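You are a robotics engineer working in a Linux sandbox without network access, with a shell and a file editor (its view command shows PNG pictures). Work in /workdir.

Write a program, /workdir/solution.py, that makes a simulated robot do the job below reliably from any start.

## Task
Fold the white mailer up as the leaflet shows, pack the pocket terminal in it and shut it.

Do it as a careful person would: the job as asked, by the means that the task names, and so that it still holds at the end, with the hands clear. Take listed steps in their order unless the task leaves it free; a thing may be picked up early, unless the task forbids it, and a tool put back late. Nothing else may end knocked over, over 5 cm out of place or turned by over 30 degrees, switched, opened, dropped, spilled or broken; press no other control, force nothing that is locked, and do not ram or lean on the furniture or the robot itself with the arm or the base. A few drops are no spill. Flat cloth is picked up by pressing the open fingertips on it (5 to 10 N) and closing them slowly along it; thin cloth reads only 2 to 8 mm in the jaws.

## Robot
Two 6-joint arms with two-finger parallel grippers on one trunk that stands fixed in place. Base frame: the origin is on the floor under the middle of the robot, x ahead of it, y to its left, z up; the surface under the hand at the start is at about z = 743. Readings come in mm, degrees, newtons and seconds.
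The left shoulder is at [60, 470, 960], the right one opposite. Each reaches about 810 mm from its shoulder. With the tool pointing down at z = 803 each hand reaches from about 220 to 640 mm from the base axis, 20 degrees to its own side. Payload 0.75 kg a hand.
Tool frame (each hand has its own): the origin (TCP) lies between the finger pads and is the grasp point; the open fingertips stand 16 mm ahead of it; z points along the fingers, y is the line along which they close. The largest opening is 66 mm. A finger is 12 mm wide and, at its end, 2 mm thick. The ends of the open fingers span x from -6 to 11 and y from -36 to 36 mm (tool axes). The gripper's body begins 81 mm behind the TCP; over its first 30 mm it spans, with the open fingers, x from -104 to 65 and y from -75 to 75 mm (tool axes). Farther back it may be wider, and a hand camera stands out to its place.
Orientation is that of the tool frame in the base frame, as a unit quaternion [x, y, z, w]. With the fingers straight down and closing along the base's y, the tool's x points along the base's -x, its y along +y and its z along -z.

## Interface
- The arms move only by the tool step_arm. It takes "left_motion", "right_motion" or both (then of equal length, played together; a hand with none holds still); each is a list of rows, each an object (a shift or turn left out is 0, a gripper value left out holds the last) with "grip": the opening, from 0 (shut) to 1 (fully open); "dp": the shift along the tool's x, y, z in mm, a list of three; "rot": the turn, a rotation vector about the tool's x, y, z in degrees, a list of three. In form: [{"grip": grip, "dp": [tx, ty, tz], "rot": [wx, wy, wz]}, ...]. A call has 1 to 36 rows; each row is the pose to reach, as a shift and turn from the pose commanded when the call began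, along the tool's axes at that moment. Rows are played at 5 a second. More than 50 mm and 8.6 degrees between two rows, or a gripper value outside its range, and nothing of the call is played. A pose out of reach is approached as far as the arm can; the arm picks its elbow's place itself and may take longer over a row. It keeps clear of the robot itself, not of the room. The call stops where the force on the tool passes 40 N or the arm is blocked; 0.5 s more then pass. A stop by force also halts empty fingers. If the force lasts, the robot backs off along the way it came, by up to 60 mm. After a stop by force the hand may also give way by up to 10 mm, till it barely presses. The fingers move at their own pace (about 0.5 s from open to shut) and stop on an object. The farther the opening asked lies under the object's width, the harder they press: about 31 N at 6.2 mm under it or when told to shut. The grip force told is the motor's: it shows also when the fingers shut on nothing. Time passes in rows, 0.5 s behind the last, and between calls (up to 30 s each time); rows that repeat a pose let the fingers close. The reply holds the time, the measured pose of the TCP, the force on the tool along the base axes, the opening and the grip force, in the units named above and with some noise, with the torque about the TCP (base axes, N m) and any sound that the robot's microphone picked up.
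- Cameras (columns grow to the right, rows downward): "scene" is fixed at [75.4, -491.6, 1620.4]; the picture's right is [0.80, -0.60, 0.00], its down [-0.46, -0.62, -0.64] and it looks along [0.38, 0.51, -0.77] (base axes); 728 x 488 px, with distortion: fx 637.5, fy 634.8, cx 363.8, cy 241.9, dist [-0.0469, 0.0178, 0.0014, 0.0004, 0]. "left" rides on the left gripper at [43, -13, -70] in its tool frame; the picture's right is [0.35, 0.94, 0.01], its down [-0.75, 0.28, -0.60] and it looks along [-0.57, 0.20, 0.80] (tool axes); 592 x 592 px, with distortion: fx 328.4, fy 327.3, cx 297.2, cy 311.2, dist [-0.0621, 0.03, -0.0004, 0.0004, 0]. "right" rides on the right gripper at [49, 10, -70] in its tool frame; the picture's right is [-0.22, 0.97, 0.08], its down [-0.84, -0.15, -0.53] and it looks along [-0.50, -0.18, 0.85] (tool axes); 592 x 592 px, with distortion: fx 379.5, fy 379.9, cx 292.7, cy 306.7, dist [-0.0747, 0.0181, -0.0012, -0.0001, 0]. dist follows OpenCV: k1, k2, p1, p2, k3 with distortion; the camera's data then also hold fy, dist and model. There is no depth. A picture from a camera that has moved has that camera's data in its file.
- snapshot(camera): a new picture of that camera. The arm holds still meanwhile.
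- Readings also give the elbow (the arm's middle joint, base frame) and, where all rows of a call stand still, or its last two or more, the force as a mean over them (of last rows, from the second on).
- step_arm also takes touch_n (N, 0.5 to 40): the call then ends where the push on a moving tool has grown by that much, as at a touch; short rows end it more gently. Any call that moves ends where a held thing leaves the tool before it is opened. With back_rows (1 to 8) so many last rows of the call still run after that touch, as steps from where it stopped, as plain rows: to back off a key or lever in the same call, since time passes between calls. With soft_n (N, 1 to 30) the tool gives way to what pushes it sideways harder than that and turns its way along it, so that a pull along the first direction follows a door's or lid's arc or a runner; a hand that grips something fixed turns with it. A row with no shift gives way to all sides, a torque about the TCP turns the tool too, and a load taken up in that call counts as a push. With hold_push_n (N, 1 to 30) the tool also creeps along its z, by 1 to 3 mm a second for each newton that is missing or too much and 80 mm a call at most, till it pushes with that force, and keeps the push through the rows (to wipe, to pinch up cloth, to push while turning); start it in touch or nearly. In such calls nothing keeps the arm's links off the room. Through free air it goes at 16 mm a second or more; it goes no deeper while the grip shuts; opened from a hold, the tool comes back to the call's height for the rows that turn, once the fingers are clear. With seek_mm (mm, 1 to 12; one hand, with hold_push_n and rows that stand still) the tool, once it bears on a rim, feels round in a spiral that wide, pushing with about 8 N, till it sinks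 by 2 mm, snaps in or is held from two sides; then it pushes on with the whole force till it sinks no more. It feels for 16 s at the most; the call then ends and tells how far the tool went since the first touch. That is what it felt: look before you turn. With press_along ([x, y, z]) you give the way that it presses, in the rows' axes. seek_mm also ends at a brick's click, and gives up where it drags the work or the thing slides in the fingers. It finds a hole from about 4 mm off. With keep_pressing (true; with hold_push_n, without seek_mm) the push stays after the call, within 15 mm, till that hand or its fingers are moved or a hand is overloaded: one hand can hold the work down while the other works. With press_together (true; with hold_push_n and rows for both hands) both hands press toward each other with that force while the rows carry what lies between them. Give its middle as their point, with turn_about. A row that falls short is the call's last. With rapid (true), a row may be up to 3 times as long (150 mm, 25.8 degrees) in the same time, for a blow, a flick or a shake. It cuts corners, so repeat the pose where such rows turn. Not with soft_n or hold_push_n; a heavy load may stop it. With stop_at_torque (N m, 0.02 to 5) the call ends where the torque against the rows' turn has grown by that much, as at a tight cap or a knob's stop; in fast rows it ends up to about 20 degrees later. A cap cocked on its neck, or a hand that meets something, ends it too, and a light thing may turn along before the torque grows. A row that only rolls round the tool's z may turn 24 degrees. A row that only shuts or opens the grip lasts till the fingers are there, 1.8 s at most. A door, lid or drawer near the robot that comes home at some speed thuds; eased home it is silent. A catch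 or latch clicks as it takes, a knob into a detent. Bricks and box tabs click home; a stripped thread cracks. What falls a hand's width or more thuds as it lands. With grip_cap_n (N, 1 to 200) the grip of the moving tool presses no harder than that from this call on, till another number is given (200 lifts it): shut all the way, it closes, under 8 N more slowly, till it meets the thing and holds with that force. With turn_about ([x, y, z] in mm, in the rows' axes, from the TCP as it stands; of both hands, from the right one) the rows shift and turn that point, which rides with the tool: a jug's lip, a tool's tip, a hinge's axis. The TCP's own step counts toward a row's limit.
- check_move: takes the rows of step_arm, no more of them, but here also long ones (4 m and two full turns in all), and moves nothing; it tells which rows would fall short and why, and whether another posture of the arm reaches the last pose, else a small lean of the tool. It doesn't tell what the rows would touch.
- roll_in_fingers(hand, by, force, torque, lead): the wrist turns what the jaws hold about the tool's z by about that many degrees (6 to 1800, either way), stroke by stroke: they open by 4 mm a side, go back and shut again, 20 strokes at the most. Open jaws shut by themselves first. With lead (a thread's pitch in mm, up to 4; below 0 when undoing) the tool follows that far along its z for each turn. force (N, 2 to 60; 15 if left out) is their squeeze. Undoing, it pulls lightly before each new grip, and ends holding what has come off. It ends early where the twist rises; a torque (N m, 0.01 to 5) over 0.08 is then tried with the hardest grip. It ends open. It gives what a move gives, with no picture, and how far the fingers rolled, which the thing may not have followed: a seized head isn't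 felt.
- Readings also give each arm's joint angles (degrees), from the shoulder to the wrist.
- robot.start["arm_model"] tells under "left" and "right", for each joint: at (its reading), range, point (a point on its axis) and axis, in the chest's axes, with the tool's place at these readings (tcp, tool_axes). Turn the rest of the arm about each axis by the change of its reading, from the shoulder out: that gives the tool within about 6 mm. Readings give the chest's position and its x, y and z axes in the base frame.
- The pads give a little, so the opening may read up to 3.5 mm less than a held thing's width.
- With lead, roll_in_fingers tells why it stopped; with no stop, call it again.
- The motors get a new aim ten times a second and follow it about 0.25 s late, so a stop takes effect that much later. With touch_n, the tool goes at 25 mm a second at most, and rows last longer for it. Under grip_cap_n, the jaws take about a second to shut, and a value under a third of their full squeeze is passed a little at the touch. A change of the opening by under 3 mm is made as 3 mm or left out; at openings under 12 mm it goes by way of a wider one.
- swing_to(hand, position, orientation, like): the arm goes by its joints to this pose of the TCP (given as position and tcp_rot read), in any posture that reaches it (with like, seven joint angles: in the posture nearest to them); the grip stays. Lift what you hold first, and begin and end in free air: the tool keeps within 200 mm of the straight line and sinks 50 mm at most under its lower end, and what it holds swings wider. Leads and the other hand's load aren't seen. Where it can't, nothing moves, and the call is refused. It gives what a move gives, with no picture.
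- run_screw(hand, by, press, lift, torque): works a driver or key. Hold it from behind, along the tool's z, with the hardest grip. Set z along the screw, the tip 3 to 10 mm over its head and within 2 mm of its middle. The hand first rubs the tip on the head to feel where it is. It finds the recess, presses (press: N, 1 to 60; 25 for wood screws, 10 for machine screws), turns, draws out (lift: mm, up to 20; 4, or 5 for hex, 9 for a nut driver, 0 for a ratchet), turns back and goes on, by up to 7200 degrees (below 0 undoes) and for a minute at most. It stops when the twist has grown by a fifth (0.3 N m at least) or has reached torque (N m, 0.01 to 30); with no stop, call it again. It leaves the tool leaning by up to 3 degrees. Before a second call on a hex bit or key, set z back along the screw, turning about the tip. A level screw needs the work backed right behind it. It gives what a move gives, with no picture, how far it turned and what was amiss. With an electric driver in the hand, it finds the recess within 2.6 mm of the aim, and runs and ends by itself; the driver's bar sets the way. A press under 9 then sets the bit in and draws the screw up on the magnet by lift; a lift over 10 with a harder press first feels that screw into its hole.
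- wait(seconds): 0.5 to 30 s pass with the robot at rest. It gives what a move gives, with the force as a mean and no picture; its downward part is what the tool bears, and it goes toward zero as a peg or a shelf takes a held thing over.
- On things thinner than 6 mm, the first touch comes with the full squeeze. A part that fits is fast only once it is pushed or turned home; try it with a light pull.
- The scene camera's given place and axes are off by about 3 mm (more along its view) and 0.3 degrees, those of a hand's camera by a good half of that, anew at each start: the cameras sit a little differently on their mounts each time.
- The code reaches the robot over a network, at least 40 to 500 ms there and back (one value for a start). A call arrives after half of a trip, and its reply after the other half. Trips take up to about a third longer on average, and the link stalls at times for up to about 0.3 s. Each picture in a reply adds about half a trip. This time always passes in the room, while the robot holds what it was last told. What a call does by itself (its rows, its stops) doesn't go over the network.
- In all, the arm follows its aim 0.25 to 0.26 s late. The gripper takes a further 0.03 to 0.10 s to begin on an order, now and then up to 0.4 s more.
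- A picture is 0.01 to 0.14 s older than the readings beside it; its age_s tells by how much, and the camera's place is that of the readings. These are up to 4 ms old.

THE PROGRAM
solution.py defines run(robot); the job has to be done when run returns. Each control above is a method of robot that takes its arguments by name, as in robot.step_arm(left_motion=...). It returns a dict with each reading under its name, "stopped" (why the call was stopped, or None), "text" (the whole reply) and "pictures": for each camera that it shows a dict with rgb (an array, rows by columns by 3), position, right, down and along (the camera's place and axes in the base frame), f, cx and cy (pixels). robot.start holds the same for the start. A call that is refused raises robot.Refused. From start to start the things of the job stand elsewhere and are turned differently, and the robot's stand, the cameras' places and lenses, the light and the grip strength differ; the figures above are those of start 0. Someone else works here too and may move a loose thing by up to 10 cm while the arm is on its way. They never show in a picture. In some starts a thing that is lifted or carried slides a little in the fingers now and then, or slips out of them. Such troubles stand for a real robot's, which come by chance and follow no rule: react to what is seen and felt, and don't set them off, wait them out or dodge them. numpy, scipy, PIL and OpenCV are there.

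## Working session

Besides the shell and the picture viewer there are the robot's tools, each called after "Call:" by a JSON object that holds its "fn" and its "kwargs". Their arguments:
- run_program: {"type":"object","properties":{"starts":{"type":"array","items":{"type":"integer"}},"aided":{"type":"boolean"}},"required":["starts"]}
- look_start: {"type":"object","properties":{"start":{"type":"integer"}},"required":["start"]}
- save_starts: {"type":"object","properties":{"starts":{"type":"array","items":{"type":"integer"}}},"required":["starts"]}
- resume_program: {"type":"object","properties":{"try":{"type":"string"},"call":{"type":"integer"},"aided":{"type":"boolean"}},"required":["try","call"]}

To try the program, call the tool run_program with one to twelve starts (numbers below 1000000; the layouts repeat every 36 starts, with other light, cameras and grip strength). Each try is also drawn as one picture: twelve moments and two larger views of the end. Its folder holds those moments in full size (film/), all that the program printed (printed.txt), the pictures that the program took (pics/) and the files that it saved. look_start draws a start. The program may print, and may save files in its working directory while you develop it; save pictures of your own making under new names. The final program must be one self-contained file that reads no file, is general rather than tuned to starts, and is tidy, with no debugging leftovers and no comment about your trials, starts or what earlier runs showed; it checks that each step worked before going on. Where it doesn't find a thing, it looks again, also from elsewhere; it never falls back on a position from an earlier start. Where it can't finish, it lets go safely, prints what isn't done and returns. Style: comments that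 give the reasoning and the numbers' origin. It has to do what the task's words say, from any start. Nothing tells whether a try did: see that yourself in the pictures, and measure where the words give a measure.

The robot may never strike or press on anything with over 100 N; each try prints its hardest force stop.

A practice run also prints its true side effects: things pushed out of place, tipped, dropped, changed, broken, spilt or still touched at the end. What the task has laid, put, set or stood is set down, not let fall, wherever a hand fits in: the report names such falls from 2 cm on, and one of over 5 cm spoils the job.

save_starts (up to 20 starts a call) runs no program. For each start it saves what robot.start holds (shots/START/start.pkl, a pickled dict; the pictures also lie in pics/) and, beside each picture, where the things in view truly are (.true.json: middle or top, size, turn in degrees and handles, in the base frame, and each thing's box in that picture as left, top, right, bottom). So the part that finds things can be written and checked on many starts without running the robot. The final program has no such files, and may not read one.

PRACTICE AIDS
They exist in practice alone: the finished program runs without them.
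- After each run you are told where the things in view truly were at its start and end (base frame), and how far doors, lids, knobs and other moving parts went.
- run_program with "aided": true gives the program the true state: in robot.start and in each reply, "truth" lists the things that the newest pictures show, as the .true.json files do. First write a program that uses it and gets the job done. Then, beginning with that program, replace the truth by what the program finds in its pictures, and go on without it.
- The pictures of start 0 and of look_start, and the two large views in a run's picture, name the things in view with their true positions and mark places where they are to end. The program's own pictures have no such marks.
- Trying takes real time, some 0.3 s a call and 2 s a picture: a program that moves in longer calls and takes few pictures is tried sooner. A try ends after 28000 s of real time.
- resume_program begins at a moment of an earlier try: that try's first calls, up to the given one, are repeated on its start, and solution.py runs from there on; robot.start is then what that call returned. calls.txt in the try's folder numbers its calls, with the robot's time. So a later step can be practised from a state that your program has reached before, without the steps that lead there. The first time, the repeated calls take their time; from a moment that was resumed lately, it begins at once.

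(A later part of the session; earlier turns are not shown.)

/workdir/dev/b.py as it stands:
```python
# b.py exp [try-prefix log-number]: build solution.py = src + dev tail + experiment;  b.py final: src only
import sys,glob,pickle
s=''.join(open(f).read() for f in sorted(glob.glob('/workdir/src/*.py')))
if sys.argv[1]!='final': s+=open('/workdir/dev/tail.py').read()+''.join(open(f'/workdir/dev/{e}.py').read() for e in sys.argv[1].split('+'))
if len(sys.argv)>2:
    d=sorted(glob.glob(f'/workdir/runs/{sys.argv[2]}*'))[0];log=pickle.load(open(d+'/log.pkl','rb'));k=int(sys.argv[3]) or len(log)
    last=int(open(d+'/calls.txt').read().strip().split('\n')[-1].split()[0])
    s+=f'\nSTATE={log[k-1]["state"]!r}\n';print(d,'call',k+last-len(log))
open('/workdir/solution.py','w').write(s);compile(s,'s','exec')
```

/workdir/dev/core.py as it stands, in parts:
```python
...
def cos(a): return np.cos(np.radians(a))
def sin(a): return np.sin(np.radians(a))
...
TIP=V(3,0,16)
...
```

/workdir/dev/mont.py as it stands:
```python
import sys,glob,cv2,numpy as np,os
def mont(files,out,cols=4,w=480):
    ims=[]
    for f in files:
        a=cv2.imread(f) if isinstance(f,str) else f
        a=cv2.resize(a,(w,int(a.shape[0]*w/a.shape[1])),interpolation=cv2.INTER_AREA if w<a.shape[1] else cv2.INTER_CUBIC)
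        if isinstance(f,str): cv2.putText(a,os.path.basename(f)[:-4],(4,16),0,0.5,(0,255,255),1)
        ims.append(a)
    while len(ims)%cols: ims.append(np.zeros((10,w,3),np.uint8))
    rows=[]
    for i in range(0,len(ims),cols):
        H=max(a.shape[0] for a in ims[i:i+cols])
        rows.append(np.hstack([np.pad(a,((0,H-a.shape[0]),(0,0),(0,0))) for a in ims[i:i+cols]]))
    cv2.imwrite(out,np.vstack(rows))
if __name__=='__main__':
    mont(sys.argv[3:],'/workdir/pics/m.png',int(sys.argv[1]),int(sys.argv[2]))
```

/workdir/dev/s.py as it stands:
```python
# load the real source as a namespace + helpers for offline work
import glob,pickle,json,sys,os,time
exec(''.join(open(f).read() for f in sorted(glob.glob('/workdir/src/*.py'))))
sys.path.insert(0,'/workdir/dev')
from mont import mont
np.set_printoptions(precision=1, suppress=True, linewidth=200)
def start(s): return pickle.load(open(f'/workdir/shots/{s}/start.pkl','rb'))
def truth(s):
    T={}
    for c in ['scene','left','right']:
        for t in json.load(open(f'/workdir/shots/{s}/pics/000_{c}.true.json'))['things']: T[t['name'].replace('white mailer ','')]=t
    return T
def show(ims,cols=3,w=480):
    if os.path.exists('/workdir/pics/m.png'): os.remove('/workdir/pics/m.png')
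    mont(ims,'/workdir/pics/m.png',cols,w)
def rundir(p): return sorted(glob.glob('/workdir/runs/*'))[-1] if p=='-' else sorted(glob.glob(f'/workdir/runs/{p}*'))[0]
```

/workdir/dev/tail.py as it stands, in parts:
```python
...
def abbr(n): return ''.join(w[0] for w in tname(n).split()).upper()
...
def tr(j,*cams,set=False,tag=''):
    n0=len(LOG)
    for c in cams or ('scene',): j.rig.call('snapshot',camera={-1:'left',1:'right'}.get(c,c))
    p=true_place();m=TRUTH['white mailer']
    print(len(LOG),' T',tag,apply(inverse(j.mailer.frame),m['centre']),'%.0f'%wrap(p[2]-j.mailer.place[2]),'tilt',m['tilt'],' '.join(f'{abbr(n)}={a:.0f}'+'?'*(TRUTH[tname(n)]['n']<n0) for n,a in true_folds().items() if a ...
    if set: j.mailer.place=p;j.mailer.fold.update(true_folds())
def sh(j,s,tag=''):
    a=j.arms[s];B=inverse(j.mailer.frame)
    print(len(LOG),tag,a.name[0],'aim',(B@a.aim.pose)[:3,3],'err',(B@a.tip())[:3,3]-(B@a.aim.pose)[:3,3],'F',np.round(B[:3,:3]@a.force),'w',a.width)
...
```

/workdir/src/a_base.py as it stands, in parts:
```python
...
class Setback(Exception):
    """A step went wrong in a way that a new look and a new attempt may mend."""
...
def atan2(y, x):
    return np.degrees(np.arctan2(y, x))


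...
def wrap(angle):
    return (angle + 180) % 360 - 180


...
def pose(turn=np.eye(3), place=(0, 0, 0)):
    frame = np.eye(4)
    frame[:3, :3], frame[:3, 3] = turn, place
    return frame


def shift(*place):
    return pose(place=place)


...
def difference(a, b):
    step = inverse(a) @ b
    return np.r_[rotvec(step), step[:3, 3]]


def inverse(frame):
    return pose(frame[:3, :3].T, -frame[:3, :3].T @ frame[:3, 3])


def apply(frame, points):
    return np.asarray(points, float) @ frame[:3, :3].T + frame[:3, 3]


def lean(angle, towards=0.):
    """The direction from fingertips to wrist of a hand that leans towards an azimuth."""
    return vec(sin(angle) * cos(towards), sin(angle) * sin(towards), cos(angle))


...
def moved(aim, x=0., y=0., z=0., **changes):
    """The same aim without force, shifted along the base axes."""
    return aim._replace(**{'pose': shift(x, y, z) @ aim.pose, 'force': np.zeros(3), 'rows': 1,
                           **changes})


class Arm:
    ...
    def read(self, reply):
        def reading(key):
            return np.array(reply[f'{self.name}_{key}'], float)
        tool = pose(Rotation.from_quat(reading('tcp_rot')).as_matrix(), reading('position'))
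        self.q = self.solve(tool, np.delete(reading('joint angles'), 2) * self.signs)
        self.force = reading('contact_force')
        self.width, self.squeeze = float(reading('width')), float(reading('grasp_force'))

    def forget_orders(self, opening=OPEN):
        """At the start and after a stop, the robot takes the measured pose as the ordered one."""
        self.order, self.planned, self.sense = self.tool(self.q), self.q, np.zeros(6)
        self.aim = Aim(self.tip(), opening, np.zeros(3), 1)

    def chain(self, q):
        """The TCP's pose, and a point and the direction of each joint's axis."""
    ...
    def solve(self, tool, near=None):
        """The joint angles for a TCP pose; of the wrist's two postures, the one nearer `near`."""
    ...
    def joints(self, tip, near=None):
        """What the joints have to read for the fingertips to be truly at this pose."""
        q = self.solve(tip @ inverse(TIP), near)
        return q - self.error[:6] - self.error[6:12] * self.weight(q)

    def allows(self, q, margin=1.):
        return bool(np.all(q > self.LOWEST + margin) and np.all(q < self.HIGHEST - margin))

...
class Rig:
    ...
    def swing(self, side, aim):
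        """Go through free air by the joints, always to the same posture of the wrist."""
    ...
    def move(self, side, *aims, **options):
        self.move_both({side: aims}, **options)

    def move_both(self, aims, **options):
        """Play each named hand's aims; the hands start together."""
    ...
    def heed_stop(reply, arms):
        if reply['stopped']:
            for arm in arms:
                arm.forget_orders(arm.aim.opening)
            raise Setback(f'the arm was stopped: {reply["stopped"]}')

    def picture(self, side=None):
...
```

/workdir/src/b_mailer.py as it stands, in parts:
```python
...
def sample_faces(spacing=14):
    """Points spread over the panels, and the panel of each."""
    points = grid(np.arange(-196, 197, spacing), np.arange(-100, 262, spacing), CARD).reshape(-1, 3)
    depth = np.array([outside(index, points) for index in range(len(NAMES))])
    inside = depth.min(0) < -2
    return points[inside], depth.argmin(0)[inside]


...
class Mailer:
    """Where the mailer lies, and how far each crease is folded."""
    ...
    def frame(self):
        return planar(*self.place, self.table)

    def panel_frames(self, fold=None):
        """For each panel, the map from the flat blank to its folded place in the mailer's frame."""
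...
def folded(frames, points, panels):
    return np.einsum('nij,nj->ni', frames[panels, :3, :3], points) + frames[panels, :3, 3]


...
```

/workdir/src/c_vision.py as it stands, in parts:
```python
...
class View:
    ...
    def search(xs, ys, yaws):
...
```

```bash
cd /workdir; cat > dev/g.py <<'EOF'
# offline clearance checks on the real source
from s import *
from scipy.spatial import ConvexHull
from scipy.optimize import nnls
import itertools
exec('def tname'+open('/workdir/dev/tail.py').read().split('def tname')[1].split('def true_folds')[0])
def bx(x,y,z): return np.array(list(itertools.product(x,y,z)),float)
_H={}
def hand_parts(side,op):
    if (side,op) in _H: return _H[side,op]
    w=op/2;P={}
    for s in(1,-1):
        P['t%+d'%s]=np.vstack([bx((-2,8),(w,w+2.5),(16,)),bx((-7,11.6),(w,w+9),(4,))])*[1,s,1]
        P['f%+d'%s]=np.vstack([bx((-7,11.6),(w,w+9),(4,)),bx((-21,22),(w,w+28),(-30,)),bx((-28,28),(w+2,w+31),(-42,-52))])*[1,s,1]
        P['c%+d'%s]=bx((-21,21),(w+5,w+30),(-52,-72))*[1,s,1]
    P['rail']=bx((-21,21),(-79,79),(-71,-98));P['cam']=bx((20,65),(-30,5),(-68,-95))*[1,-side,1]
    P['motor']=bx((-38,30),(-35,35),(-86,-140));P['d405']=bx((-112,-35),(-23,23),(-95,-140));P['wrist']=bx((-32,32),(-36,36),(-140,-225))
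    _H[side,op]={k:(v-TIP[:3,3],np.unique(np.round(ConvexHull(v-TIP[:3,3]).equations,5),axis=0)) for k,v in P.items()};return _H[side,op]
class R0:
    start=start(0)
j=Job(R0);j.mailer=Mailer((365,20,-90),740);A=j.aim
AB={abbr(n):n for n in NAMES[1:]}
_F,_FP=sample_faces(8);PTS=np.r_[_F,EDGE];PP=np.r_[_FP,EDGE_PANEL]
def hd(A,B):
    if np.linalg.norm(np.maximum(0,np.maximum(A.min(0)-B.max(0),B.min(0)-A.max(0))))>40: return 40.
    M=np.vstack([np.hstack([A.T,-B.T]),1e4*np.r_[np.ones(len(A)),np.zeros(len(B))],1e4*np.r_[np.zeros(len(A)),np.ones(len(B))]])
    return nnls(M,vec(0,0,0,1e4,1e4),maxiter=2000)[1]
def world(side,aim):
    W={k:apply(aim.pose,v[0]) for k,v in hand_parts(side,aim.opening).items()};a=j.arms[side];q=a.joints(aim.pose)
    W['fore']=bx((-30,30),(-45,45),(0,300))@(rot(z=q[0])@rot(y=q[1]+q[2])).T+a.chain(q)[1][2];return W,q
def gaps(side,aim,fold={},plat=True):
    m=j.mailer;fr=m.panel_frames({AB.get(k,k):v for k,v in fold.items()});P=apply(inverse(aim.pose)@m.frame,folded(fr,PTS,PP));G={}
    for k,(v,E) in hand_parts(side,aim.opening).items():
        d=(P@E[:,:3].T+E[:,3]).max(1);o=np.full(len(NAMES),99.);np.minimum.at(o,PP,d)
        for i,n in enumerate(NAMES): G[k,'B' if i==0 else abbr(n)]=o[i]
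        G[k,'table']=apply(aim.pose,v)[:,2].min()-m.table
    if plat:
        for k,v in world(side,aim)[0].items(): G[k,'plat']=hd(v,bx((-200,175),(-605,605),(813,833)))
    return G
def ck(l=None,r=None,tag='',lim=10,**fold):
    o=[str(tag)]
    for s,a in((-1,l),(1,r)):
        if a: q=j.arms[s].joints(a.pose);o+=['LR'[s>0]+str(np.round(q).astype(int))+'!'*(not j.arms[s].allows(q))]+[f'{k}/{n}={d:.0f}' for (k,n),d in gaps(s,a,fold).items() if d<(lim if k[0] not in'tf' else 2)]
    if l and r:
        for k,v in world(-1,l)[0].items():
            for n,w in world(1,r)[0].items():
                d=hd(v,w)
                if d<25: o.append(f'l.{k}/r.{n}={d:.0f}')
    print(*o)
def render(l=None,r=None,views=((0,90),(90,0),(0,0),(-40,30)),sc=.8,W=400,**fold):
    m=j.mailer;fr=m.panel_frames({AB.get(k,k):v for k,v in fold.items()});ims=[]
    S=[((255,255,255),[apply(fr[i],[(x,y,z) for z in(0,1.6) for x,y in p.outline]) for i,p in enumerate(PANELS.values())])]
    for s,a,c in((-1,l,(255,140,80)),(1,r,(80,140,255))):
        if a: S.append((c,[apply(inverse(m.frame),v) for v in world(s,a)[0].values()]))
    for az,el in views:
        R=(rot(z=az)@rot(-el)).T;im=np.full((W,W,3),60,np.uint8);Z=np.full((W,W),1e9);uu,vv=np.meshgrid((np.arange(W)-W/2)/sc,(W/2-np.arange(W))/sc)
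        for col,P in S:
            for v in P:
                Y=(v-[0,30,80])@R.T;H=ConvexHull(Y)
                for s,e in zip(H.simplices,H.equations):
                    if e[1]<-1e-3:
                        k=np.zeros((W,W),np.uint8);cv2.fillConvexPoly(k,(Y[s][:,[0,2]]*[sc,-sc]+W/2).astype(np.int32),1);k=k>0
                        z=np.clip(-(e[0]*uu+e[2]*vv+e[3])/e[1],Y[s,1].min(),Y[s,1].max());k&=z<Z;Z[k]=z[k];im[k]=vec(*col)*(.45+.55*abs(e[:3]@vec(.3,-.8,.5)))
        ims.append(im)
    return np.hstack(ims)
EOF
cat > dev/t.py <<'EOF'
from g import *
def spat(end,th,x,lam,roll,cam,r=40):
    Q=rot(roll*end);return A(-1,(x,end*(56+r*cos(th)),r*sin(th)+1),Q@lean(lam),Q@vec(0,cam,0),finger=Q@vec(0,0,-1))
hold=A(1,(45,-35,3),lean(25,-40),(1,-.5,0))
for th,x,lam,roll in((0,140,50,0),(2,95,52,0),(15,85,56,10),(30,80,60,22),(45,78,62,35),(60,76,64,45),(75,74,64,50),(90,74,64,50),(105,74,62,50),(120,74,58,50)):
    ck(spat(1,th,x,lam,roll,-1),hold,tag=th,BW=th,LBE=45 if th else 10)
EOF
cd dev; python t.py
```

```text
0 L[-22  43  98 -76  47  37] t+1/table=-1 f+1/table=2 R[ 61  38 100 -14  18   8] t+1/FW=-0 t+1/table=-3
2 L[-27  46  93 -79  46  35] t+1/LBE=1 t+1/table=0 R[ 61  38 100 -14  18   8] t+1/FW=-0 t+1/table=-3
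15 L[-28  43 100 -95  43  56] t+1/BW=1 t+1/LBE=-1 f+1/LBE=-2 R[ 61  38 100 -14  18   8] t+1/FW=-0 t+1/table=-3
30 L[ -30   42  107 -112   45   82] t+1/BW=-2 t+1/LBE=-1 f+1/LBE=-5 c+1/LBE=9 R[ 61  38 100 -14  18   8] t+1/FW=-0 t+1/table=-3
45 L[ -32   41  113 -127   49  106] t+1/BW=-2 t+1/LBE=1 f+1/BW=2 f+1/LBE=-5 c+1/LBE=10 R[ 61  38 100 -14  18   8] t+1/FW=-0 t+1/table=-3
60 L[ -33   42  117 -135   56  122] t+1/BW=-2 f+1/BW=0 f+1/LLW=2 f+1/LBE=-6 c+1/LBE=9 R[ 61  38 100 -14  18   8] t+1/FW=-0 t+1/table=-3
75 L[ -35   41  120 -141   58  131] t+1/BW=-2 t+1/L=1 f+1/BW=-1 f+1/L=1 f+1/LLW=-0 f+1/LBE=-6 c+1/LBE=7 R[ 61  38 100 -14  18   8] t+1/FW=-0 t+1/table=-3
90 L[ -36   41  122 -142   59  132] t+1/BW=-2 f+1/BW=-1 f+1/LLW=-1 f+1/LBE=-5 c+1/LBE=8 R[ 61  38 100 -14  18   8] t+1/FW=-0 t+1/table=-3
105 L[ -39   40  124 -147   58  134] t+1/BW=-1 f+1/BW=1 f+1/LLW=1 f+1/LBE=-6 R[ 61  38 100 -14  18   8] t+1/FW=-0 t+1/table=-3 rail/L=6 rail/RLW=6
120 L[ -42   38  126 -154   56  137] t+1/BW=-1 f+1/BW=1 f+1/LLW=0 f+1/LBE=-6 f-1/L=1 f-1/LLW=1 c-1/L=10 c-1/LLW=7 rail/LLW=2 motor/LLW=4 R[ 61  38 100 -14  18   8] t+1/FW=-0 t+1/table=-3 f-1/L=-3 c-1/L=-3 c-1/RLW=-1 rail/L=-5 rail/RLW=-12 motor/L=0 motor/TF=-4 d405/L=-2 d405/TF=-20 wrist/TF=-2
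```

```bash
cd /workdir; cat > dev/t.py <<'EOF'
from g import *
def spat(end,th,x,lam,roll,cam,r=40):
    Q=rot(roll*end);return A(-1,(x,end*(56+r*cos(th)),r*sin(th)+1),Q@lean(lam),Q@vec(0,cam,0),finger=Q@vec(0,0,-1))
res=[]
for ln in(30,40,48):
  for az in(-30,-50,-70):
    for ca in range(-180,180,45):
      w=lean(ln,az);c=rot(*(w*ca))@vec(cos(az),sin(az),0)
      h=A(1,(40,-10,3),w,c,0);q=j.arms[1].joints(h.pose)
      if not j.arms[1].allows(q): continue
      for th in range(90,150,4):
        G=gaps(1,h,dict(BW=th),plat=th==90);k=min((k for k in G if k[0][0] not in 't' and not(k[0][0]=='f' and k[1] in('B','table'))),key=G.get)
        if G[k]<8: break
      res.append((th,ln,az,ca,k,np.round(q)))
for r in sorted(res,key=lambda r:-r[0])[:14]: print(*r)
EOF
cd dev; python t.py
```

```text
118 40 -70 -180 ('cam', 'L') [ 68.  42.  99. -74.  30. -68.]
114 40 -70 -135 ('rail', 'L') [  68.   42.   99.  -74.   30. -113.]
114 40 -70 -90 ('rail', 'L') [  67.   42.   99.  -74.   30. -159.]
114 40 -70 90 ('rail', 'L') [ 68.  43.  98. -72.  30.  20.]
110 30 -50 135 ('cam', 'L') [ 61.  39.  99. -39.  17. -79.]
110 40 -30 90 ('rail', 'L') [ 56.  38. 108. 158.   7. 109.]
110 40 -50 -180 ('cam', 'L') [  63.   39.  106. -104.   15.  -58.]
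110 40 -50 -90 ('rail', 'L') [  62.   39.  106. -103.   14. -150.]
110 40 -50 90 ('rail', 'L') [  63.   39.  106. -101.   15.   29.]
110 40 -70 45 ('rail', 'L') [ 68.  42.  98. -72.  30.  65.]
110 48 -70 0 ('d405', 'TF') [ 70.  44. 101. -91.  35. 130.]
106 30 -30 90 ('rail', 'L') [  56.   39.  100.   10.   11. -103.]
106 30 -50 -180 ('cam', 'L') [  61.   39.  100.  -39.   16. -123.]
106 30 -70 -135 ('rail', 'L') [  65.   42.   94.  -45.   30. -143.]
```

```bash
cd /workdir; cat > dev/h.py <<'EOF'
def setup0(j):
    fl=[0,.04,-.08,-.15,-.27,0]
    j.arms[-1].error=vec(0.75,-0.68,0.49,-2.84,-0.46,1.47,*fl,*[0]*6);j.arms[1].error=vec(-0.77,-0.23,0.48,0.68,0.79,4.24,*fl,*[0]*6)
    j.mailer=Mailer((321.4,-32.9,-92.02),743)
def off(j,s,a,x=0,y=0,z=0,**k): return moved(a,*j.mailer.frame[:3,:3]@vec(x*s,y,z),**k)
def reloc(j,*cams):
    tr(j,*cams,set=True)
    for n,d in(('left outer wall',-90),('back wall',0)):
        if TRUTH.get(n,{}).get('n',-1)>=len(LOG)-len(cams): a=TRUTH[n]['axis'];j.mailer.place[2]=(j.mailer.place[2]+wrap(atan2(a[1],a[0])+d))/2;break
def lift_ear(j,s,end,push=16):
    e=lambda x,z,F=(0,0,0),rows=1:j.aim(s,(x,76*end,z),lean(6),(0,-1,0),finger=(1,0,0),force=F,rows=rows)
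    j.rig.swing(s,e(190,120))
    j.move(s,e(152,15),e(152,0,(0,0,-4),3),e(145.4,0,(-push,0,-4),3),e(145.4,0,(-push,0,4),5),
      *[e(93.4+52*cos(a),52*sin(a),(-push*.8*cos(a),0,-push*.4*sin(a))) for a in(35,65)],e(140,70,rows=2),e(190,100))
EOF
cat > dev/x.py <<'EOF'
def main(j):
    setup0(j);A=j.aim
    p=lambda s,y,z,F=(0,0,0),rows=1:A(s,(180,y,z),lean(6,-90),(1,0,0),0,force=F,rows=rows)
    for s in SIDES: j.rig.swing(s,p(s,-30,200))
    j.rig.move_both({s:[p(s,-45,60),p(s,-63,12),p(s,-63,0,(0,0,-3),3),p(s,-10,0,(0,2,-3),8),p(s,-18,0,rows=2),p(s,-15,120)] for s in SIDES})
    reloc(j,-1,1)
    hold=A(1,(40,-10,3),lean(40,-70),(0,0,1),0,force=(0,0,-16),rows=2)
    j.rig.swing(1,off(j,1,hold,60,0,80));j.move(1,moved(hold,z=12),moved(hold,rows=2),hold);sh(j,1)
    lift_ear(j,-1,BACK);reloc(j,-1)
    def spat(th,x,lam,roll,r=40,rows=2,F=(0,0,0),dz=0):
        Q=rot(roll);return A(-1,(x,56+r*cos(th),r*sin(th)+1+dz),Q@lean(lam),Q@vec(0,-1,0),finger=Q@vec(0,0,-1),rows=rows,force=F)
    j.rig.swing(-1,spat(0,190,50,0,dz=70))
    j.move(-1,spat(0,156,50,0,24,dz=12),spat(0,156,50,0,24,F=(0,0,-3),rows=3),spat(0,125,50,0,28,F=(-2,0,-3),rows=4));sh(j,-1);tr(j,-1,'scene')
    for a in((3,95,52,0,34),(15,85,56,10),(30,80,60,22),(45,78,62,35),(60,76,64,45),(75,74,64,50),(90,74,64,50),(105,74,62,50),(116,74,58,50)):
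        j.move(-1,spat(*a));sh(j,-1,a[0]);tr(j,'scene')
EOF
python dev/b.py h+x
```

```text
(no output)
```

Call:
{"fn": "run_program", "kwargs": {"starts": [0], "aided": true}}

```text
start 0: the program ran to its end; ended at 32 s after 32 calls; force stops 0; side effects: none; picture: runs/020_start0/film.png
truly, at the start (base frame, mm): white mailer middle [321.0, -31.0, 744.0], turned -92.0 degrees; pocket terminal middle [590.0, -297.0, 756.0], turned 93.0 degrees; white mailer inside top [325.0, -31.0, 745.0], turned -92.0 degrees; white mailer right inner wall middle [316.0, -209.0, 744.0], turned to 0.0 degrees (shut 90.0, open 0.0); white mailer right wall top middle [317.0, -181.0, 744.0], turned to 0.0 degrees (shut 90.0, open 0.0); white mailer left outer wall middle [325.0, 91.0, 744.0], turned to 0.0 degrees (shut 90.0, open 0.0); white mailer left back ear middle [405.0, 85.0, 744.0], turned to 0.0 degrees (shut 90.0, open 0.0); white mailer right outer wall middle [318.0, -153.0, 744.0], turned to 0.0 degrees (shut 90.0, open 0.0); white mailer left wall top middle [326.0, 120.0, 744.0], turned to 0.0 degrees (shut 90.0, open 0.0); white mailer back wall middle [404.0, -33.0, 744.0], turned to -0.0 degrees (shut 90.0, open 0.0); white mailer right back ear middle [399.0, -151.0, 744.0], turned to 0.0 degrees (shut 90.0, open 0.0); white mailer left inner wall middle [327.0, 147.0, 744.0], turned to 0.0 degrees (shut 90.0, open 0.0); white mailer left front ear middle [244.0, 89.0, 744.0], turned to -0.0 degrees (shut 90.0, open 0.0); white mailer front wall middle [240.0, -28.0, 744.0], turned to 0.0 degrees (shut 90.0, open 0.0); white mailer left lid wing middle [490.0, 71.0, 744.0], turned to 0.0 degrees (shut 90.0, open 0.0); white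 mailer right front ear middle [238.0, -146.0, 744.0], turned to -0.0 degrees (shut 90.0, open 0.0)
truly, at the end (base frame, mm): white mailer middle [317.0, -105.0, 744.0], turned -90.0 degrees; pocket terminal middle [590.0, -297.0, 756.0], turned 93.0 degrees; white mailer inside top [321.0, -105.0, 745.0], turned -90.0 degrees; white mailer left outer wall middle [318.0, 17.0, 744.0], turned to 0.0 degrees (shut 90.0, open 0.0); white mailer left wall top middle [318.0, 45.0, 744.0], turned to 0.0 degrees (shut 90.0, open 0.0); white mailer left inner wall middle [318.0, 73.0, 744.0], turned to 0.0 degrees (shut 90.0, open 0.0); white mailer left back ear middle [398.0, 12.0, 744.0], turned to -0.0 degrees (shut 90.0, open 0.0); white mailer front wall middle [236.0, -105.0, 744.0], turned to 0.0 degrees (shut 90.0, open 0.0); white mailer left front ear middle [237.0, 13.0, 744.0], turned to 0.0 degrees (shut 90.0, open 0.0); white mailer right outer wall middle [317.0, -227.0, 744.0], turned to 0.0 degrees (shut 90.0, open 0.0); white mailer back wall middle [399.0, -106.0, 744.0], turned to -0.0 degrees (shut 90.0, open 0.0); white mailer right front ear middle [237.0, -223.0, 744.0], turned to 0.0 degrees (shut 90.0, open 0.0); white mailer right wall top middle [317.0, -256.0, 744.0], turned to 0.0 degrees (shut 90.0, open 0.0); white mailer right back ear middle [397.0, -223.0, 744.0], turned to 0.0 degrees (shut 90.0, open 0.0); white mailer left lid wing middle [483.0, 1.0, 744.0], turned to 0.0 degrees (shut 90.0, open 0.0); white mailer right inner wall middle [317.0, -283.0, 744.0], turned to 0.0 degrees (shut 90.0, open 0.0)
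truly, parts that move: white mailer right inner wall turns from 90 (shut) to 0 (open) degrees: 0 at the start, 0 to 0 on the way, 0 at the end; white mailer right wall top turns from 90 (shut) to 0 (open) degrees: 0 at the start, 0 to 0 on the way, 0 at the end; white mailer left outer wall turns from 90 (shut) to 0 (open) degrees: 0 at the start, 0 to 0 on the way, 0 at the end; white mailer left back ear turns from 90 (shut) to 0 (open) degrees: 0 at the start, 0 to 0.1 on the way, -0 at the end; white mailer right outer wall turns from 90 (shut) to 0 (open) degrees: 0 at the start, 0 to 0 on the way, 0 at the end; white mailer left wall top turns from 90 (shut) to 0 (open) degrees: 0 at the start, 0 to 0 on the way, 0 at the end; white mailer back wall turns from 90 (shut) to 0 (open) degrees: -0 at the start, -0 to -0 on the way, -0 at the end; white mailer right back ear turns from 90 (shut) to 0 (open) degrees: 0 at the start, 0 to 0 on the way, 0 at the end
  !! 3 ["left hand out of reach, approached as far as the arm can: row 7 (row 7: the arm would meet the robot's body; short by 5.0 mm and 0.0 degrees)", "right hand out of reach, approached as far as the arm can: row 7 (row 7: the arm would meet the robot's body; short by 7.0 mm and 0.0 degrees)"]
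5  T  [-1.9 -0.5  1. ] 0 tilt 0 
  !! 7 ["right hand out of reach, approached as far as the arm can: row 1 (row 1: the arm would meet the robot's body; short by 23.0 mm and 1.0 degrees)"]
7  r aim [ 40. -10.   3.] err [59.4 -1.9 68.9] F [2. 0. 1.] w 0.0
10  T  [24.1 -3.2  1. ] 2 tilt 0 
12  l aim [-103.8   84.    26.3] err [ 4.7 -4.8  1.2] F [-1. -2.  6.] w 65.1
14  T  [22.  0.  1.] 0 tilt 0 
15 3 l aim [-74.7  90.   28.8] err [-0.7  1.9 -0.5] F [-2. -2.  2.] w 65.5
16  T  [48.  0.  1.] 0 tilt 0 
17 15 l aim [-66.5  89.9  38.3] err [-2.1 -1.2 -4.3] F [ 0.  2. -1.] w 65.8
18  T  [50.  0.  1.] 0 tilt 0 
19 30 l aim [-63.5  79.9  47.5] err [-0.8 -1.5 -3.2] F [ 2.  2. -1.] w 65.8
20  T  [50.  0.  1.] 0 tilt 0 
21 45 l aim [-62.5  67.6  53.2] err [-0.7 -1.  -2.9] F [ 2.  2. -2.] w 65.8
22  T  [50.  0.  1.] 0 tilt 0 
23 60 l aim [-61.5  55.   56.6] err [-1.8 -0.9 -3.8] F [ 2.  1. -0.] w 65.8
24  T  [50.  0.  1.] 0 tilt 0 
25 75 l aim [-59.5  43.6  58.7] err [-1.3 -0.3 -3.2] F [0. 1. 0.] w 65.8
26  T  [50.  0.  1.] 0 tilt 0 
27 90 l aim [-59.5  33.3  60.1] err [-2.   0.2 -2.7] F [ 2.  2. -2.] w 65.8
28  T  [50.  0.  1.] 0 tilt 0 
29 105 l aim [-58.5  23.3  58.4] err [-1.4 -0.8 -3.1] F [ 2.  2. -3.] w 65.8
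30  T  [50.  0.  1.] 0 tilt 0 
31 116 l aim [-56.5  17.   54.9] err [-1.3 -1.8 -2.7] F [ 2.  1. -3.] w 65.8
32  T  [50.  0.  1.] 0 tilt 0
```

```bash
cd /workdir; python - <<'EOF'
import re
s=open('dev/x.py').read()
s=s.replace("A(s,(180,y,z),lean(6,-90),(1,0,0),0,force=F,rows=rows)","A(s,(180,y,z),lean(6,-90),(1,0,0),finger=(0,-1,0),force=F,rows=rows)")
open('dev/x.py','w').write(s)
s=open('src/a_base.py').read()
s=s.replace("""        if reply['stopped']:
            for arm in arms:
                arm.forget_orders(arm.aim.opening)
            raise Setback(f'the arm was stopped: {reply["stopped"]}')
""","""        if reply['stopped'] or 'out of reach' in reply['text']:
            for arm in arms:
                arm.forget_orders(arm.aim.opening)
            raise Setback(f'the arm was stopped: {reply["stopped"] or "out of reach"}')
""")
open('src/a_base.py','w').write(s)
EOF
python dev/b.py h+x
```

```text
(no output)
```

Call:
{"fn": "run_program", "kwargs": {"starts": [0], "aided": true}}

```text
start 0: the program ran to its end; ended at 13 s after 7 calls; force stops 0; side effects: none; picture: runs/021_start0/film.png
truly, at the start (base frame, mm): white mailer middle [321.0, -31.0, 744.0], turned -92.0 degrees; pocket terminal middle [590.0, -297.0, 756.0], turned 93.0 degrees; white mailer inside top [325.0, -31.0, 745.0], turned -92.0 degrees; white mailer right inner wall middle [316.0, -209.0, 744.0], turned to 0.0 degrees (shut 90.0, open 0.0); white mailer right wall top middle [317.0, -181.0, 744.0], turned to 0.0 degrees (shut 90.0, open 0.0); white mailer left outer wall middle [325.0, 91.0, 744.0], turned to 0.0 degrees (shut 90.0, open 0.0); white mailer left back ear middle [405.0, 85.0, 744.0], turned to 0.0 degrees (shut 90.0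, open 0.0); white mailer right outer wall middle [318.0, -153.0, 744.0], turned to 0.0 degrees (shut 90.0, open 0.0); white mailer left wall top middle [326.0, 120.0, 744.0], turned to 0.0 degrees (shut 90.0, open 0.0); white mailer back wall middle [404.0, -33.0, 744.0], turned to -0.0 degrees (shut 90.0, open 0.0); white mailer right back ear middle [399.0, -151.0, 744.0], turned to 0.0 degrees (shut 90.0, open 0.0); white mailer left inner wall middle [327.0, 147.0, 744.0], turned to 0.0 degrees (shut 90.0, open 0.0); white mailer left front ear middle [244.0, 89.0, 744.0], turned to -0.0 degrees (shut 90.0, open 0.0); white mailer front wall middle [240.0, -28.0, 744.0], turned to 0.0 degrees (shut 90.0, open 0.0); white mailer left lid wing middle [490.0, 71.0, 744.0], turned to 0.0 degrees (shut 90.0, open 0.0); white mailer right front ear middle [238.0, -146.0, 744.0], turned to -0.0 degrees (shut 90.0, open 0.0)
truly, at the end (base frame, mm): white mailer middle [358.0, -33.0, 744.0], turned -90.0 degrees; pocket terminal middle [590.0, -297.0, 756.0], turned 93.0 degrees; white mailer inside top [362.0, -33.0, 745.0], turned -90.0 degrees; white mailer right outer wall middle [357.0, -155.0, 744.0], turned to -0.0 degrees (shut 90.0, open 0.0); white mailer right front ear middle [277.0, -150.0, 744.0], turned to 0.0 degrees (shut 90.0, open 0.0); white mailer right wall top middle [357.0, -183.0, 744.0], turned to -0.0 degrees (shut 90.0, open 0.0); white mailer right inner wall middle [357.0, -211.0, 744.0], turned to 0.0 degrees (shut 90.0, open 0.0); white mailer front wall middle [276.0, -32.0, 744.0], turned to 0.0 degrees (shut 90.0, open 0.0); white mailer right back ear middle [437.0, -151.0, 744.0], turned to 0.0 degrees (shut 90.0, open 0.0); white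 mailer left inner wall middle [359.0, 146.0, 744.0], turned to -0.0 degrees (shut 90.0, open 0.0); white mailer left wall top middle [359.0, 118.0, 744.0], turned to -0.0 degrees (shut 90.0, open 0.0); white mailer left outer wall middle [359.0, 89.0, 744.0], turned to 0.0 degrees (shut 90.0, open 0.0); white mailer back wall middle [440.0, -33.0, 744.0], turned to -0.0 degrees (shut 90.0, open 0.0); white mailer left front ear middle [279.0, 86.0, 744.0], turned to 0.0 degrees (shut 90.0, open 0.0); white mailer left back ear middle [439.0, 85.0, 744.0], turned to 0.0 degrees (shut 90.0, open 0.0); white mailer right lid wing middle [522.0, -141.0, 744.0], turned to 0.0 degrees (shut 90.0, open 0.0)
truly, parts that move: white mailer right inner wall turns from 90 (shut) to 0 (open) degrees: 0 at the start, 0 to 0 on the way, 0 at the end; white mailer right wall top turns from 90 (shut) to 0 (open) degrees: 0 at the start, 0 to 0 on the way, -0 at the end; white mailer left outer wall turns from 90 (shut) to 0 (open) degrees: 0 at the start, 0 to 0 on the way, 0 at the end; white mailer left back ear turns from 90 (shut) to 0 (open) degrees: 0 at the start, 0 to 0 on the way, 0 at the end; white mailer right outer wall turns from 90 (shut) to 0 (open) degrees: 0 at the start, 0 to 0 on the way, -0 at the end; white mailer left wall top turns from 90 (shut) to 0 (open) degrees: 0 at the start, 0 to 0 on the way, -0 at the end; white mailer back wall turns from 90 (shut) to 0 (open) degrees: -0 at the start, -0 to -0 on the way, -0 at the end; white mailer right back ear turns from 90 (shut) to 0 (open) degrees: 0 at the start, 0 to 0 on the way, 0 at the end
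5  T  [-1.2 36.6  1. ] 2 tilt 0 
  !! 7 ["right hand out of reach, approached as far as the arm can: row 2 (row 2: the arm would meet the robot's body; short by 33.0 mm and 0.0 degrees)"]
Traceback (most recent call last):
  File "solution.py", line 712, in run
    try: main(j)
         ~~~~^^^
  File "solution.py", line 736, in main
    j.rig.swing(1,off(j,1,hold,60,0,80));j.move(1,moved(hold,z=12),moved(hold,rows=2),hold);sh(j,1)
                                         ~~~~~~^^^^^^^^^^^^^^^^^^^^^^^^^^^^^^^^^^^^^^^^^^^^
  File "solution.py", line 272, in move
    self.move_both({side: aims}, **options)
    ~~~~~~~~~~~~~~^^^^^^^^^^^^^^^^^^^^^^^^^
  File "solution.py", line 300, in move_both
    self.heed_stop(self.call('step_arm', **motions, **options), rows)
    ~~~~~~~~~~~~~~^^^^^^^^^^^^^^^^^^^^^^^^^^^^^^^^^^^^^^^^^^^^^^^^^^^
  File "solution.py", line 307, in heed_stop
    raise Setback(f'the arm was stopped: {reply["stopped"] or "out of reach"}')
<run_path>.Setback: the arm was stopped: out of reach
```

```bash
cd /workdir; cat > dev/y.py <<'EOF'
def main(j):
    setup0(j);j.mailer.place=vec(0,0,-90);A=j.aim;out=[]
    j.rig.swing(-1,A(-1,(420,300,250),lean(0),(0,1,0)));j.rig.swing(1,A(1,(100,400,150),lean(0),(0,-1,0)))
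    arm=j.arms[1];rng=np.random.default_rng(0)
    for k in range(150):
        ln=rng.uniform(0,60);az=rng.uniform(-100,60);ca=rng.uniform(-180,180);z=rng.choice([3,30,60,100]);w=lean(ln,az);c=rot(*(w*ca))@vec(cos(az),sin(az),0);x=rng.uniform(0,160)
        P=[A(1,(x,y,z),w,c).pose@inverse(TIP) for y in np.arange(440,155,-8)]
        if not all(arm.allows(arm.solve(p)) for p in P): continue
        rows=[dict(rot=d[:3].tolist(),dp=d[3:].tolist()) for d in(difference(arm.order,p) for p in P)]
        try: out.append((P,j.rig.robot.check_move(right_motion=rows)['text']))
        except Exception as e: print(e)
    pickle.dump(out,open('chk.pkl','wb'));print(len(out),out[0][1][:900])
EOF
python dev/b.py h+y
```

```text
(no output)
```

Call:
{"fn": "run_program", "kwargs": {"starts": [0], "aided": true}}

```text
start 0: the program ran to its end; ended at 22 s after 113 calls; force stops 0; side effects: none; picture: runs/022_start0/film.png
truly, at the start (base frame, mm): white mailer middle [321.0, -31.0, 744.0], turned -92.0 degrees; pocket terminal middle [590.0, -297.0, 756.0], turned 93.0 degrees; white mailer inside top [325.0, -31.0, 745.0], turned -92.0 degrees; white mailer right inner wall middle [316.0, -209.0, 744.0], turned to 0.0 degrees (shut 90.0, open 0.0); white mailer right wall top middle [317.0, -181.0, 744.0], turned to 0.0 degrees (shut 90.0, open 0.0); white mailer left outer wall middle [325.0, 91.0, 744.0], turned to 0.0 degrees (shut 90.0, open 0.0); white mailer left back ear middle [405.0, 85.0, 744.0], turned to 0.0 degrees (shut 90.0, open 0.0); white mailer right outer wall middle [318.0, -153.0, 744.0], turned to 0.0 degrees (shut 90.0, open 0.0); white mailer left wall top middle [326.0, 120.0, 744.0], turned to 0.0 degrees (shut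 90.0, open 0.0); white mailer back wall middle [404.0, -33.0, 744.0], turned to -0.0 degrees (shut 90.0, open 0.0); white mailer right back ear middle [399.0, -151.0, 744.0], turned to 0.0 degrees (shut 90.0, open 0.0); white mailer left inner wall middle [327.0, 147.0, 744.0], turned to 0.0 degrees (shut 90.0, open 0.0); white mailer left front ear middle [244.0, 89.0, 744.0], turned to -0.0 degrees (shut 90.0, open 0.0); white mailer front wall middle [240.0, -28.0, 744.0], turned to 0.0 degrees (shut 90.0, open 0.0); white mailer left lid wing middle [490.0, 71.0, 744.0], turned to 0.0 degrees (shut 90.0, open 0.0); white mailer right front ear middle [238.0, -146.0, 744.0], turned to -0.0 degrees (shut 90.0, open 0.0)
truly, at the end (base frame, mm): white mailer middle [321.0, -31.0, 744.0], turned -92.0 degrees; pocket terminal middle [590.0, -297.0, 756.0], turned 93.0 degrees; white mailer inside top [325.0, -31.0, 745.0], turned -92.0 degrees; white mailer right back ear middle [399.0, -151.0, 744.0], turned to 0.0 degrees (shut 90.0, open 0.0); white mailer back wall middle [404.0, -33.0, 744.0], turned to -0.0 degrees (shut 90.0, open 0.0); white mailer right lid wing middle [483.0, -142.0, 744.0], turned to 0.0 degrees (shut 90.0, open 0.0); white mailer lid middle [484.0, -35.0, 744.0], turned to -0.0 degrees (shut 90.0, open 0.0); white mailer right outer wall middle [318.0, -153.0, 744.0], turned to 0.0 degrees (shut 90.0, open 0.0); white mailer right wall top middle [317.0, -181.0, 744.0], turned to 0.0 degrees (shut 90.0, open 0.0); white mailer right inner wall middle [316.0, -209.0, 744.0], turned to 0.0 degrees (shut 90.0, open 0.0); white mailer tuck flap middle [562.0, -38.0, 744.0], turned to -0.0 degrees (shut 90.0, open 0.0); white mailer front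 wall middle [240.0, -28.0, 744.0], turned to 0.0 degrees (shut 90.0, open 0.0); white mailer left back ear middle [405.0, 85.0, 744.0], turned to 0.0 degrees (shut 90.0, open 0.0); white mailer left lid wing middle [490.0, 71.0, 744.0], turned to 0.0 degrees (shut 90.0, open 0.0); white mailer left outer wall middle [325.0, 91.0, 744.0], turned to 0.0 degrees (shut 90.0, open 0.0); white mailer left wall top middle [326.0, 120.0, 744.0], turned to 0.0 degrees (shut 90.0, open 0.0)
truly, parts that move: white mailer right inner wall turns from 90 (shut) to 0 (open) degrees: 0 at the start, 0 to 0 on the way, 0 at the end; white mailer right wall top turns from 90 (shut) to 0 (open) degrees: 0 at the start, 0 to 0 on the way, 0 at the end; white mailer left outer wall turns from 90 (shut) to 0 (open) degrees: 0 at the start, 0 to 0 on the way, 0 at the end; white mailer left back ear turns from 90 (shut) to 0 (open) degrees: 0 at the start, 0 to 0 on the way, 0 at the end; white mailer right outer wall turns from 90 (shut) to 0 (open) degrees: 0 at the start, 0 to 0 on the way, 0 at the end; white mailer left wall top turns from 90 (shut) to 0 (open) degrees: 0 at the start, 0 to 0 on the way, 0 at the end; white mailer back wall turns from 90 (shut) to 0 (open) degrees: -0 at the start, -0 to -0 on the way, -0 at the end; white mailer right back ear turns from 90 (shut) to 0 (open) degrees: 0 at the start, 0 to 0 on the way, 0 at the end
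111 right hand would fall short: row 1, 2, 3, 4, 5, 6, 17, 18, 19, 20, 21, 22, 23, 24, 25, 26, 27, 28, 29, 30, 31, 32, 33, 34, 35, 36 (row 1: joint 6 at its end (1 is at the shoulder); short by 21.0 mm and 17.0 degrees; no clear posture reaches the last pose from here)
```

```bash
cd /workdir; cat > dev/t.py <<'EOF'
from g import *
import re
D=[]
for P,t in pickle.load(open('/workdir/runs/022_start0/chk.pkl','rb')):
    m=re.search(r'short: row ([\d, ]+)\(row \d+: ([^;]*); short by ([\d.]+)',t)
    if not m: D.append((P[-1],None));continue
    rows=[int(x) for x in m[1].replace(',',' ').split()]
    if 'body' in m[2] and rows[0]>2: D.append((shift(float(m[3]),0,0)@P[rows[0]-1],rows[0]))
print(len(D))
pickle.dump(D,open('/workdir/dev/keep.pkl','wb'))
for T,r in D:
    a=Aim(T@TIP,66.,0,1);W=world(1,a)[0];g={k:hd(v+[-30,0,0],bx((-200,175),(-605,605),(813,833))) for k,v in W.items()}
    g={k:nnls(np.vstack([np.hstack([v.T,-bx((-200,175),(-605,605),(813,833)).T]),1e4*np.r_[np.ones(len(v)),np.zeros(8)],1e4*np.r_[np.zeros(len(v)),np.ones(8)]]),vec(0,0,0,1e4,1e4))[1] for k,v in W.items()}
    k=min(g,key=g.get);print(r and '%s=%.0f(z%.0f)'%(k,g[k],T[2,3]) or 'free:%.0f'%g[k],end=' ')
EOF
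cd dev; python t.py
```

```text
97
f-1=0(z779) f+1=0(z853) cam=0(z760) f+1=0(z819) f-1=1(z816) f+1=0(z789) wrist=0(z757) d405=3(z755) free:5 free:8 f+1=0(z857) rail=0(z762) f+1=0(z762) f-1=12(z783) d405=0(z849) free:11 f+1=1(z819) rail=0(z762) f-1=0(z819) cam=1(z782) f+1=0(z788) f+1=0(z818) f-1=0(z816) rail=0(z816) f+1=1(z785) free:11 t+1=5(z858) rail=0(z809) f-1=2(z852) rail=0(z762) f+1=0(z789) rail=0(z762) f-1=0(z819) t+1=4(z858) f+1=0(z819) rail=0(z757) f+1=0(z788) cam=0(z788) f-1=8(z783) f+1=3(z814) f-1=1(z854) f-1=2(z858) rail=0(z762) d405=0(z811) free:9 f-1=0(z785) f+1=0(z789) free:5 f+1=1(z818) rail=0(z762) free:8 t+1=4(z859) free:10 f-1=0(z789) free:7 rail=0(z757) free:9 f-1=1(z856) d405=0(z780) rail=0(z752) d405=1(z754) t-1=2(z858) rail=0(z762) f+1=0(z819) f+1=0(z819) f-1=1(z817) f-1=6(z810) cam=0(z756) f+1=0(z786) rail=0(z762) f-1=0(z818) rail=0(z788) rail=0(z788) f+1=0(z819) rail=0(z760) f-1=0(z789) free:9 rail=0(z762) free:9 t-1=5(z854) f+1=0(z819) d405=0(z784) f-1=0(z788) f-1=0(z788) cam=0(z817) rail=0(z782) c+1=0(z789) cam=0(z762) free:6 f+1=0(z789) rail=0(z788) f-1=0(z818) f+1=1(z852) f+1=0(z819) f-1=0(z788) f+1=1(z789) t-1=2(z858) 
```

```bash
cd /workdir; cat > dev/t.py <<'EOF'
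from g import *
import re
PL=bx((-200,175),(-605,605),(813,833))
def slack(T):
    W=world(1,Aim(T@TIP,66.,0,1))[0];o={}
    for k,v in W.items():
        for d in range(-60,62,2):
            if hd(v-[d,0,0],PL)<.1: o[k]=d;break
    return sorted(o.items(),key=lambda e:e[1])[:3]
j.mailer=Mailer((358,-33,-90),743)
for z,x in((3,40),(35,60),(58,80)): print(slack(A(1,(x,-10,z),lean(40,-70),(0,0,1),0).pose@inverse(TIP)))
n=0
for P,t in pickle.load(open('/workdir/runs/022_start0/chk.pkl','rb')):
    m=re.search(r'short: row ([\d, ]+)\(row \d+: ([^;]*); short by ([\d.]+)',t)
    if not m: continue
    rows=[int(x) for x in m[1].replace(',',' ').split()]
    if 'body' in m[2] and rows[0]>2:
        s=slack(P[rows[0]-1]);n+=1
        if s[0][0][0] not in 'ft' or n%5==0: print(rows[0],m[3],s,P[rows[0]-1][:3,3],-P[0][:3,2],P[0][:3,0])
EOF
cd dev; python t.py
```

```text
[('d405', 12), ('motor', 44), ('rail', 60)]
[('d405', -10)]
[('d405', 0)]
30 6.0 [('f-1', -4), ('t-1', -2)] [214.  -99.8 815.6] [ 0.3 -0.4  0.9] [-0.2  0.9  0.4]
15 6.0 [('wrist', -22), ('motor', 16), ('d405', 46)] [ 316.7 -136.5  757.3] [-0.7 -0.4  0.6] [-0.1 -0.8 -0.6]
13 9.0 [('d405', -2), ('wrist', 22), ('motor', 36)] [331.4 -13.8 755.3] [-0.6 -0.3  0.7] [ 0.8 -0.4  0.5]
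21 4.0 [('rail', -6), ('cam', 8), ('motor', 24)] [ 275.7 -146.7  761.6] [-0.4 -0.   0.9] [-0.5 -0.8 -0.3]
13 11.0 [('d405', -24)] [ 329.2 -145.5  849.1] [-0.8 -0.2  0.5] [ 0.6 -0.   0.8]
25 5.0 [('rail', -2), ('f+1', 4), ('c+1', 8)] [ 246.8 -146.2  762. ] [ 0. -0.  1.] [ 0.4 -0.9 -0. ]
25 6.0 [('cam', -4), ('wrist', 18), ('motor', 22)] [248.6 -52.5 781.6] [-0.1 -0.8  0.5] [-1.   0.1 -0. ]
32 11.0 [('f-1', -12), ('t-1', -6), ('t+1', 30)] [199.2 -72.4 816.4] [ 0.3 -0.3  0.9] [-0.8  0.4  0.4]
20 5.0 [('rail', -6), ('c+1', 14), ('f+1', 18)] [278.6 -23.2 816. ] [-0.5 -0.4  0.8] [ 0.3 -0.9 -0.2]Traceback (most recent call last):
  File "/workdir/dev/t.py", line 19, in <module>
    if s[0][0][0] not in 'ft' or n%5==0: print(rows[0],m[3],s,P[rows[0]-1][:3,3],-P[0][:3,2],P[0][:3,0])
       ~^^^
IndexError: list index out of range
```

View /workdir/runs/021_start0/film.png

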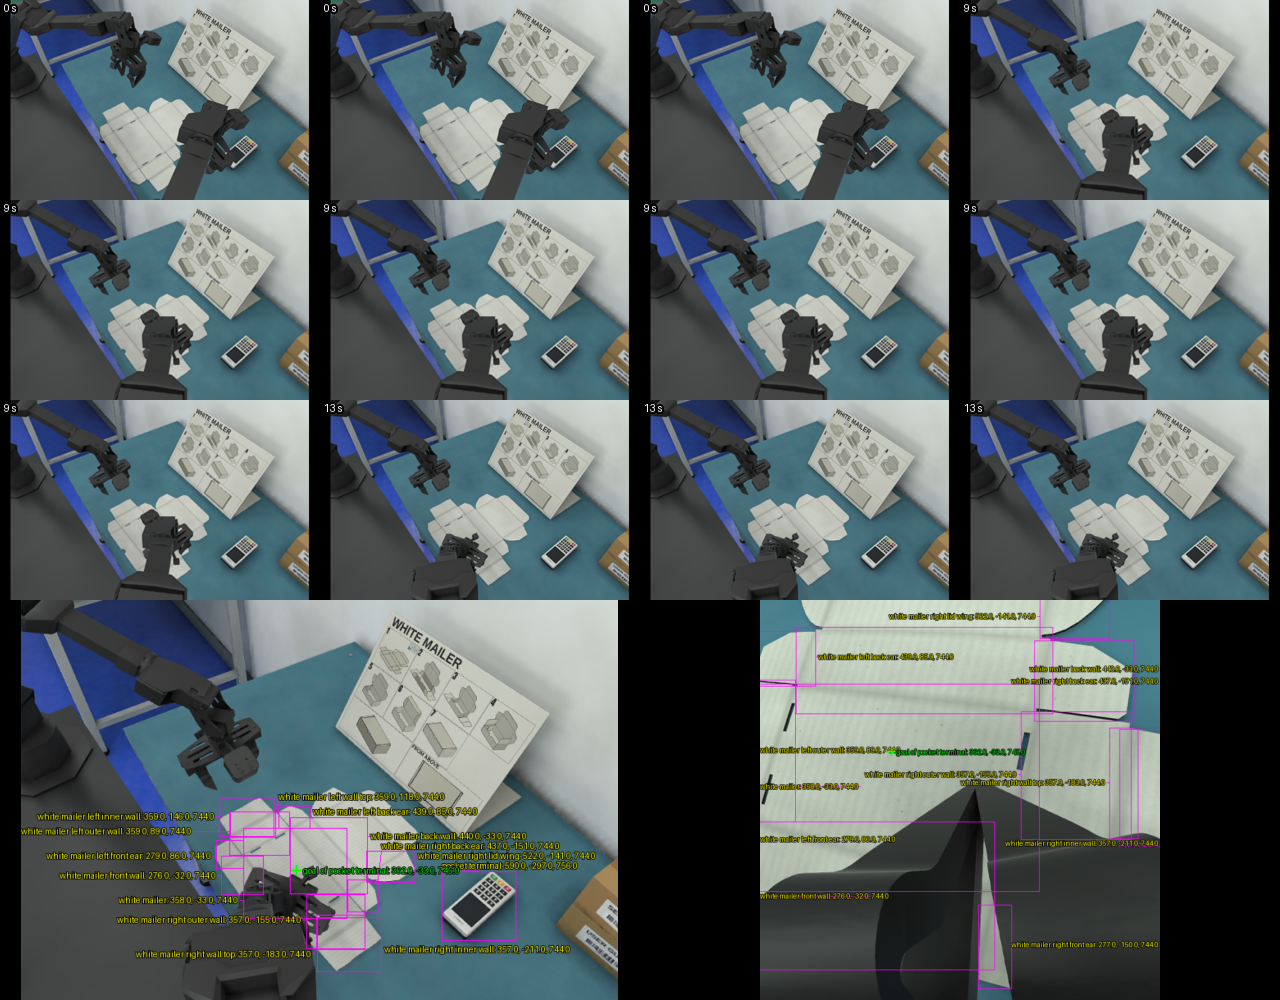

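```bash
cd /workdir; sed -i 's/hold=A(1,(40,-10,3),lean(40,-70),(0,0,1),0/hold=A(1,(40,-10,3),lean(40,-70),lean(90,20),0/' dev/x.py; python dev/b.py h+x
```

```text
(no output)
```

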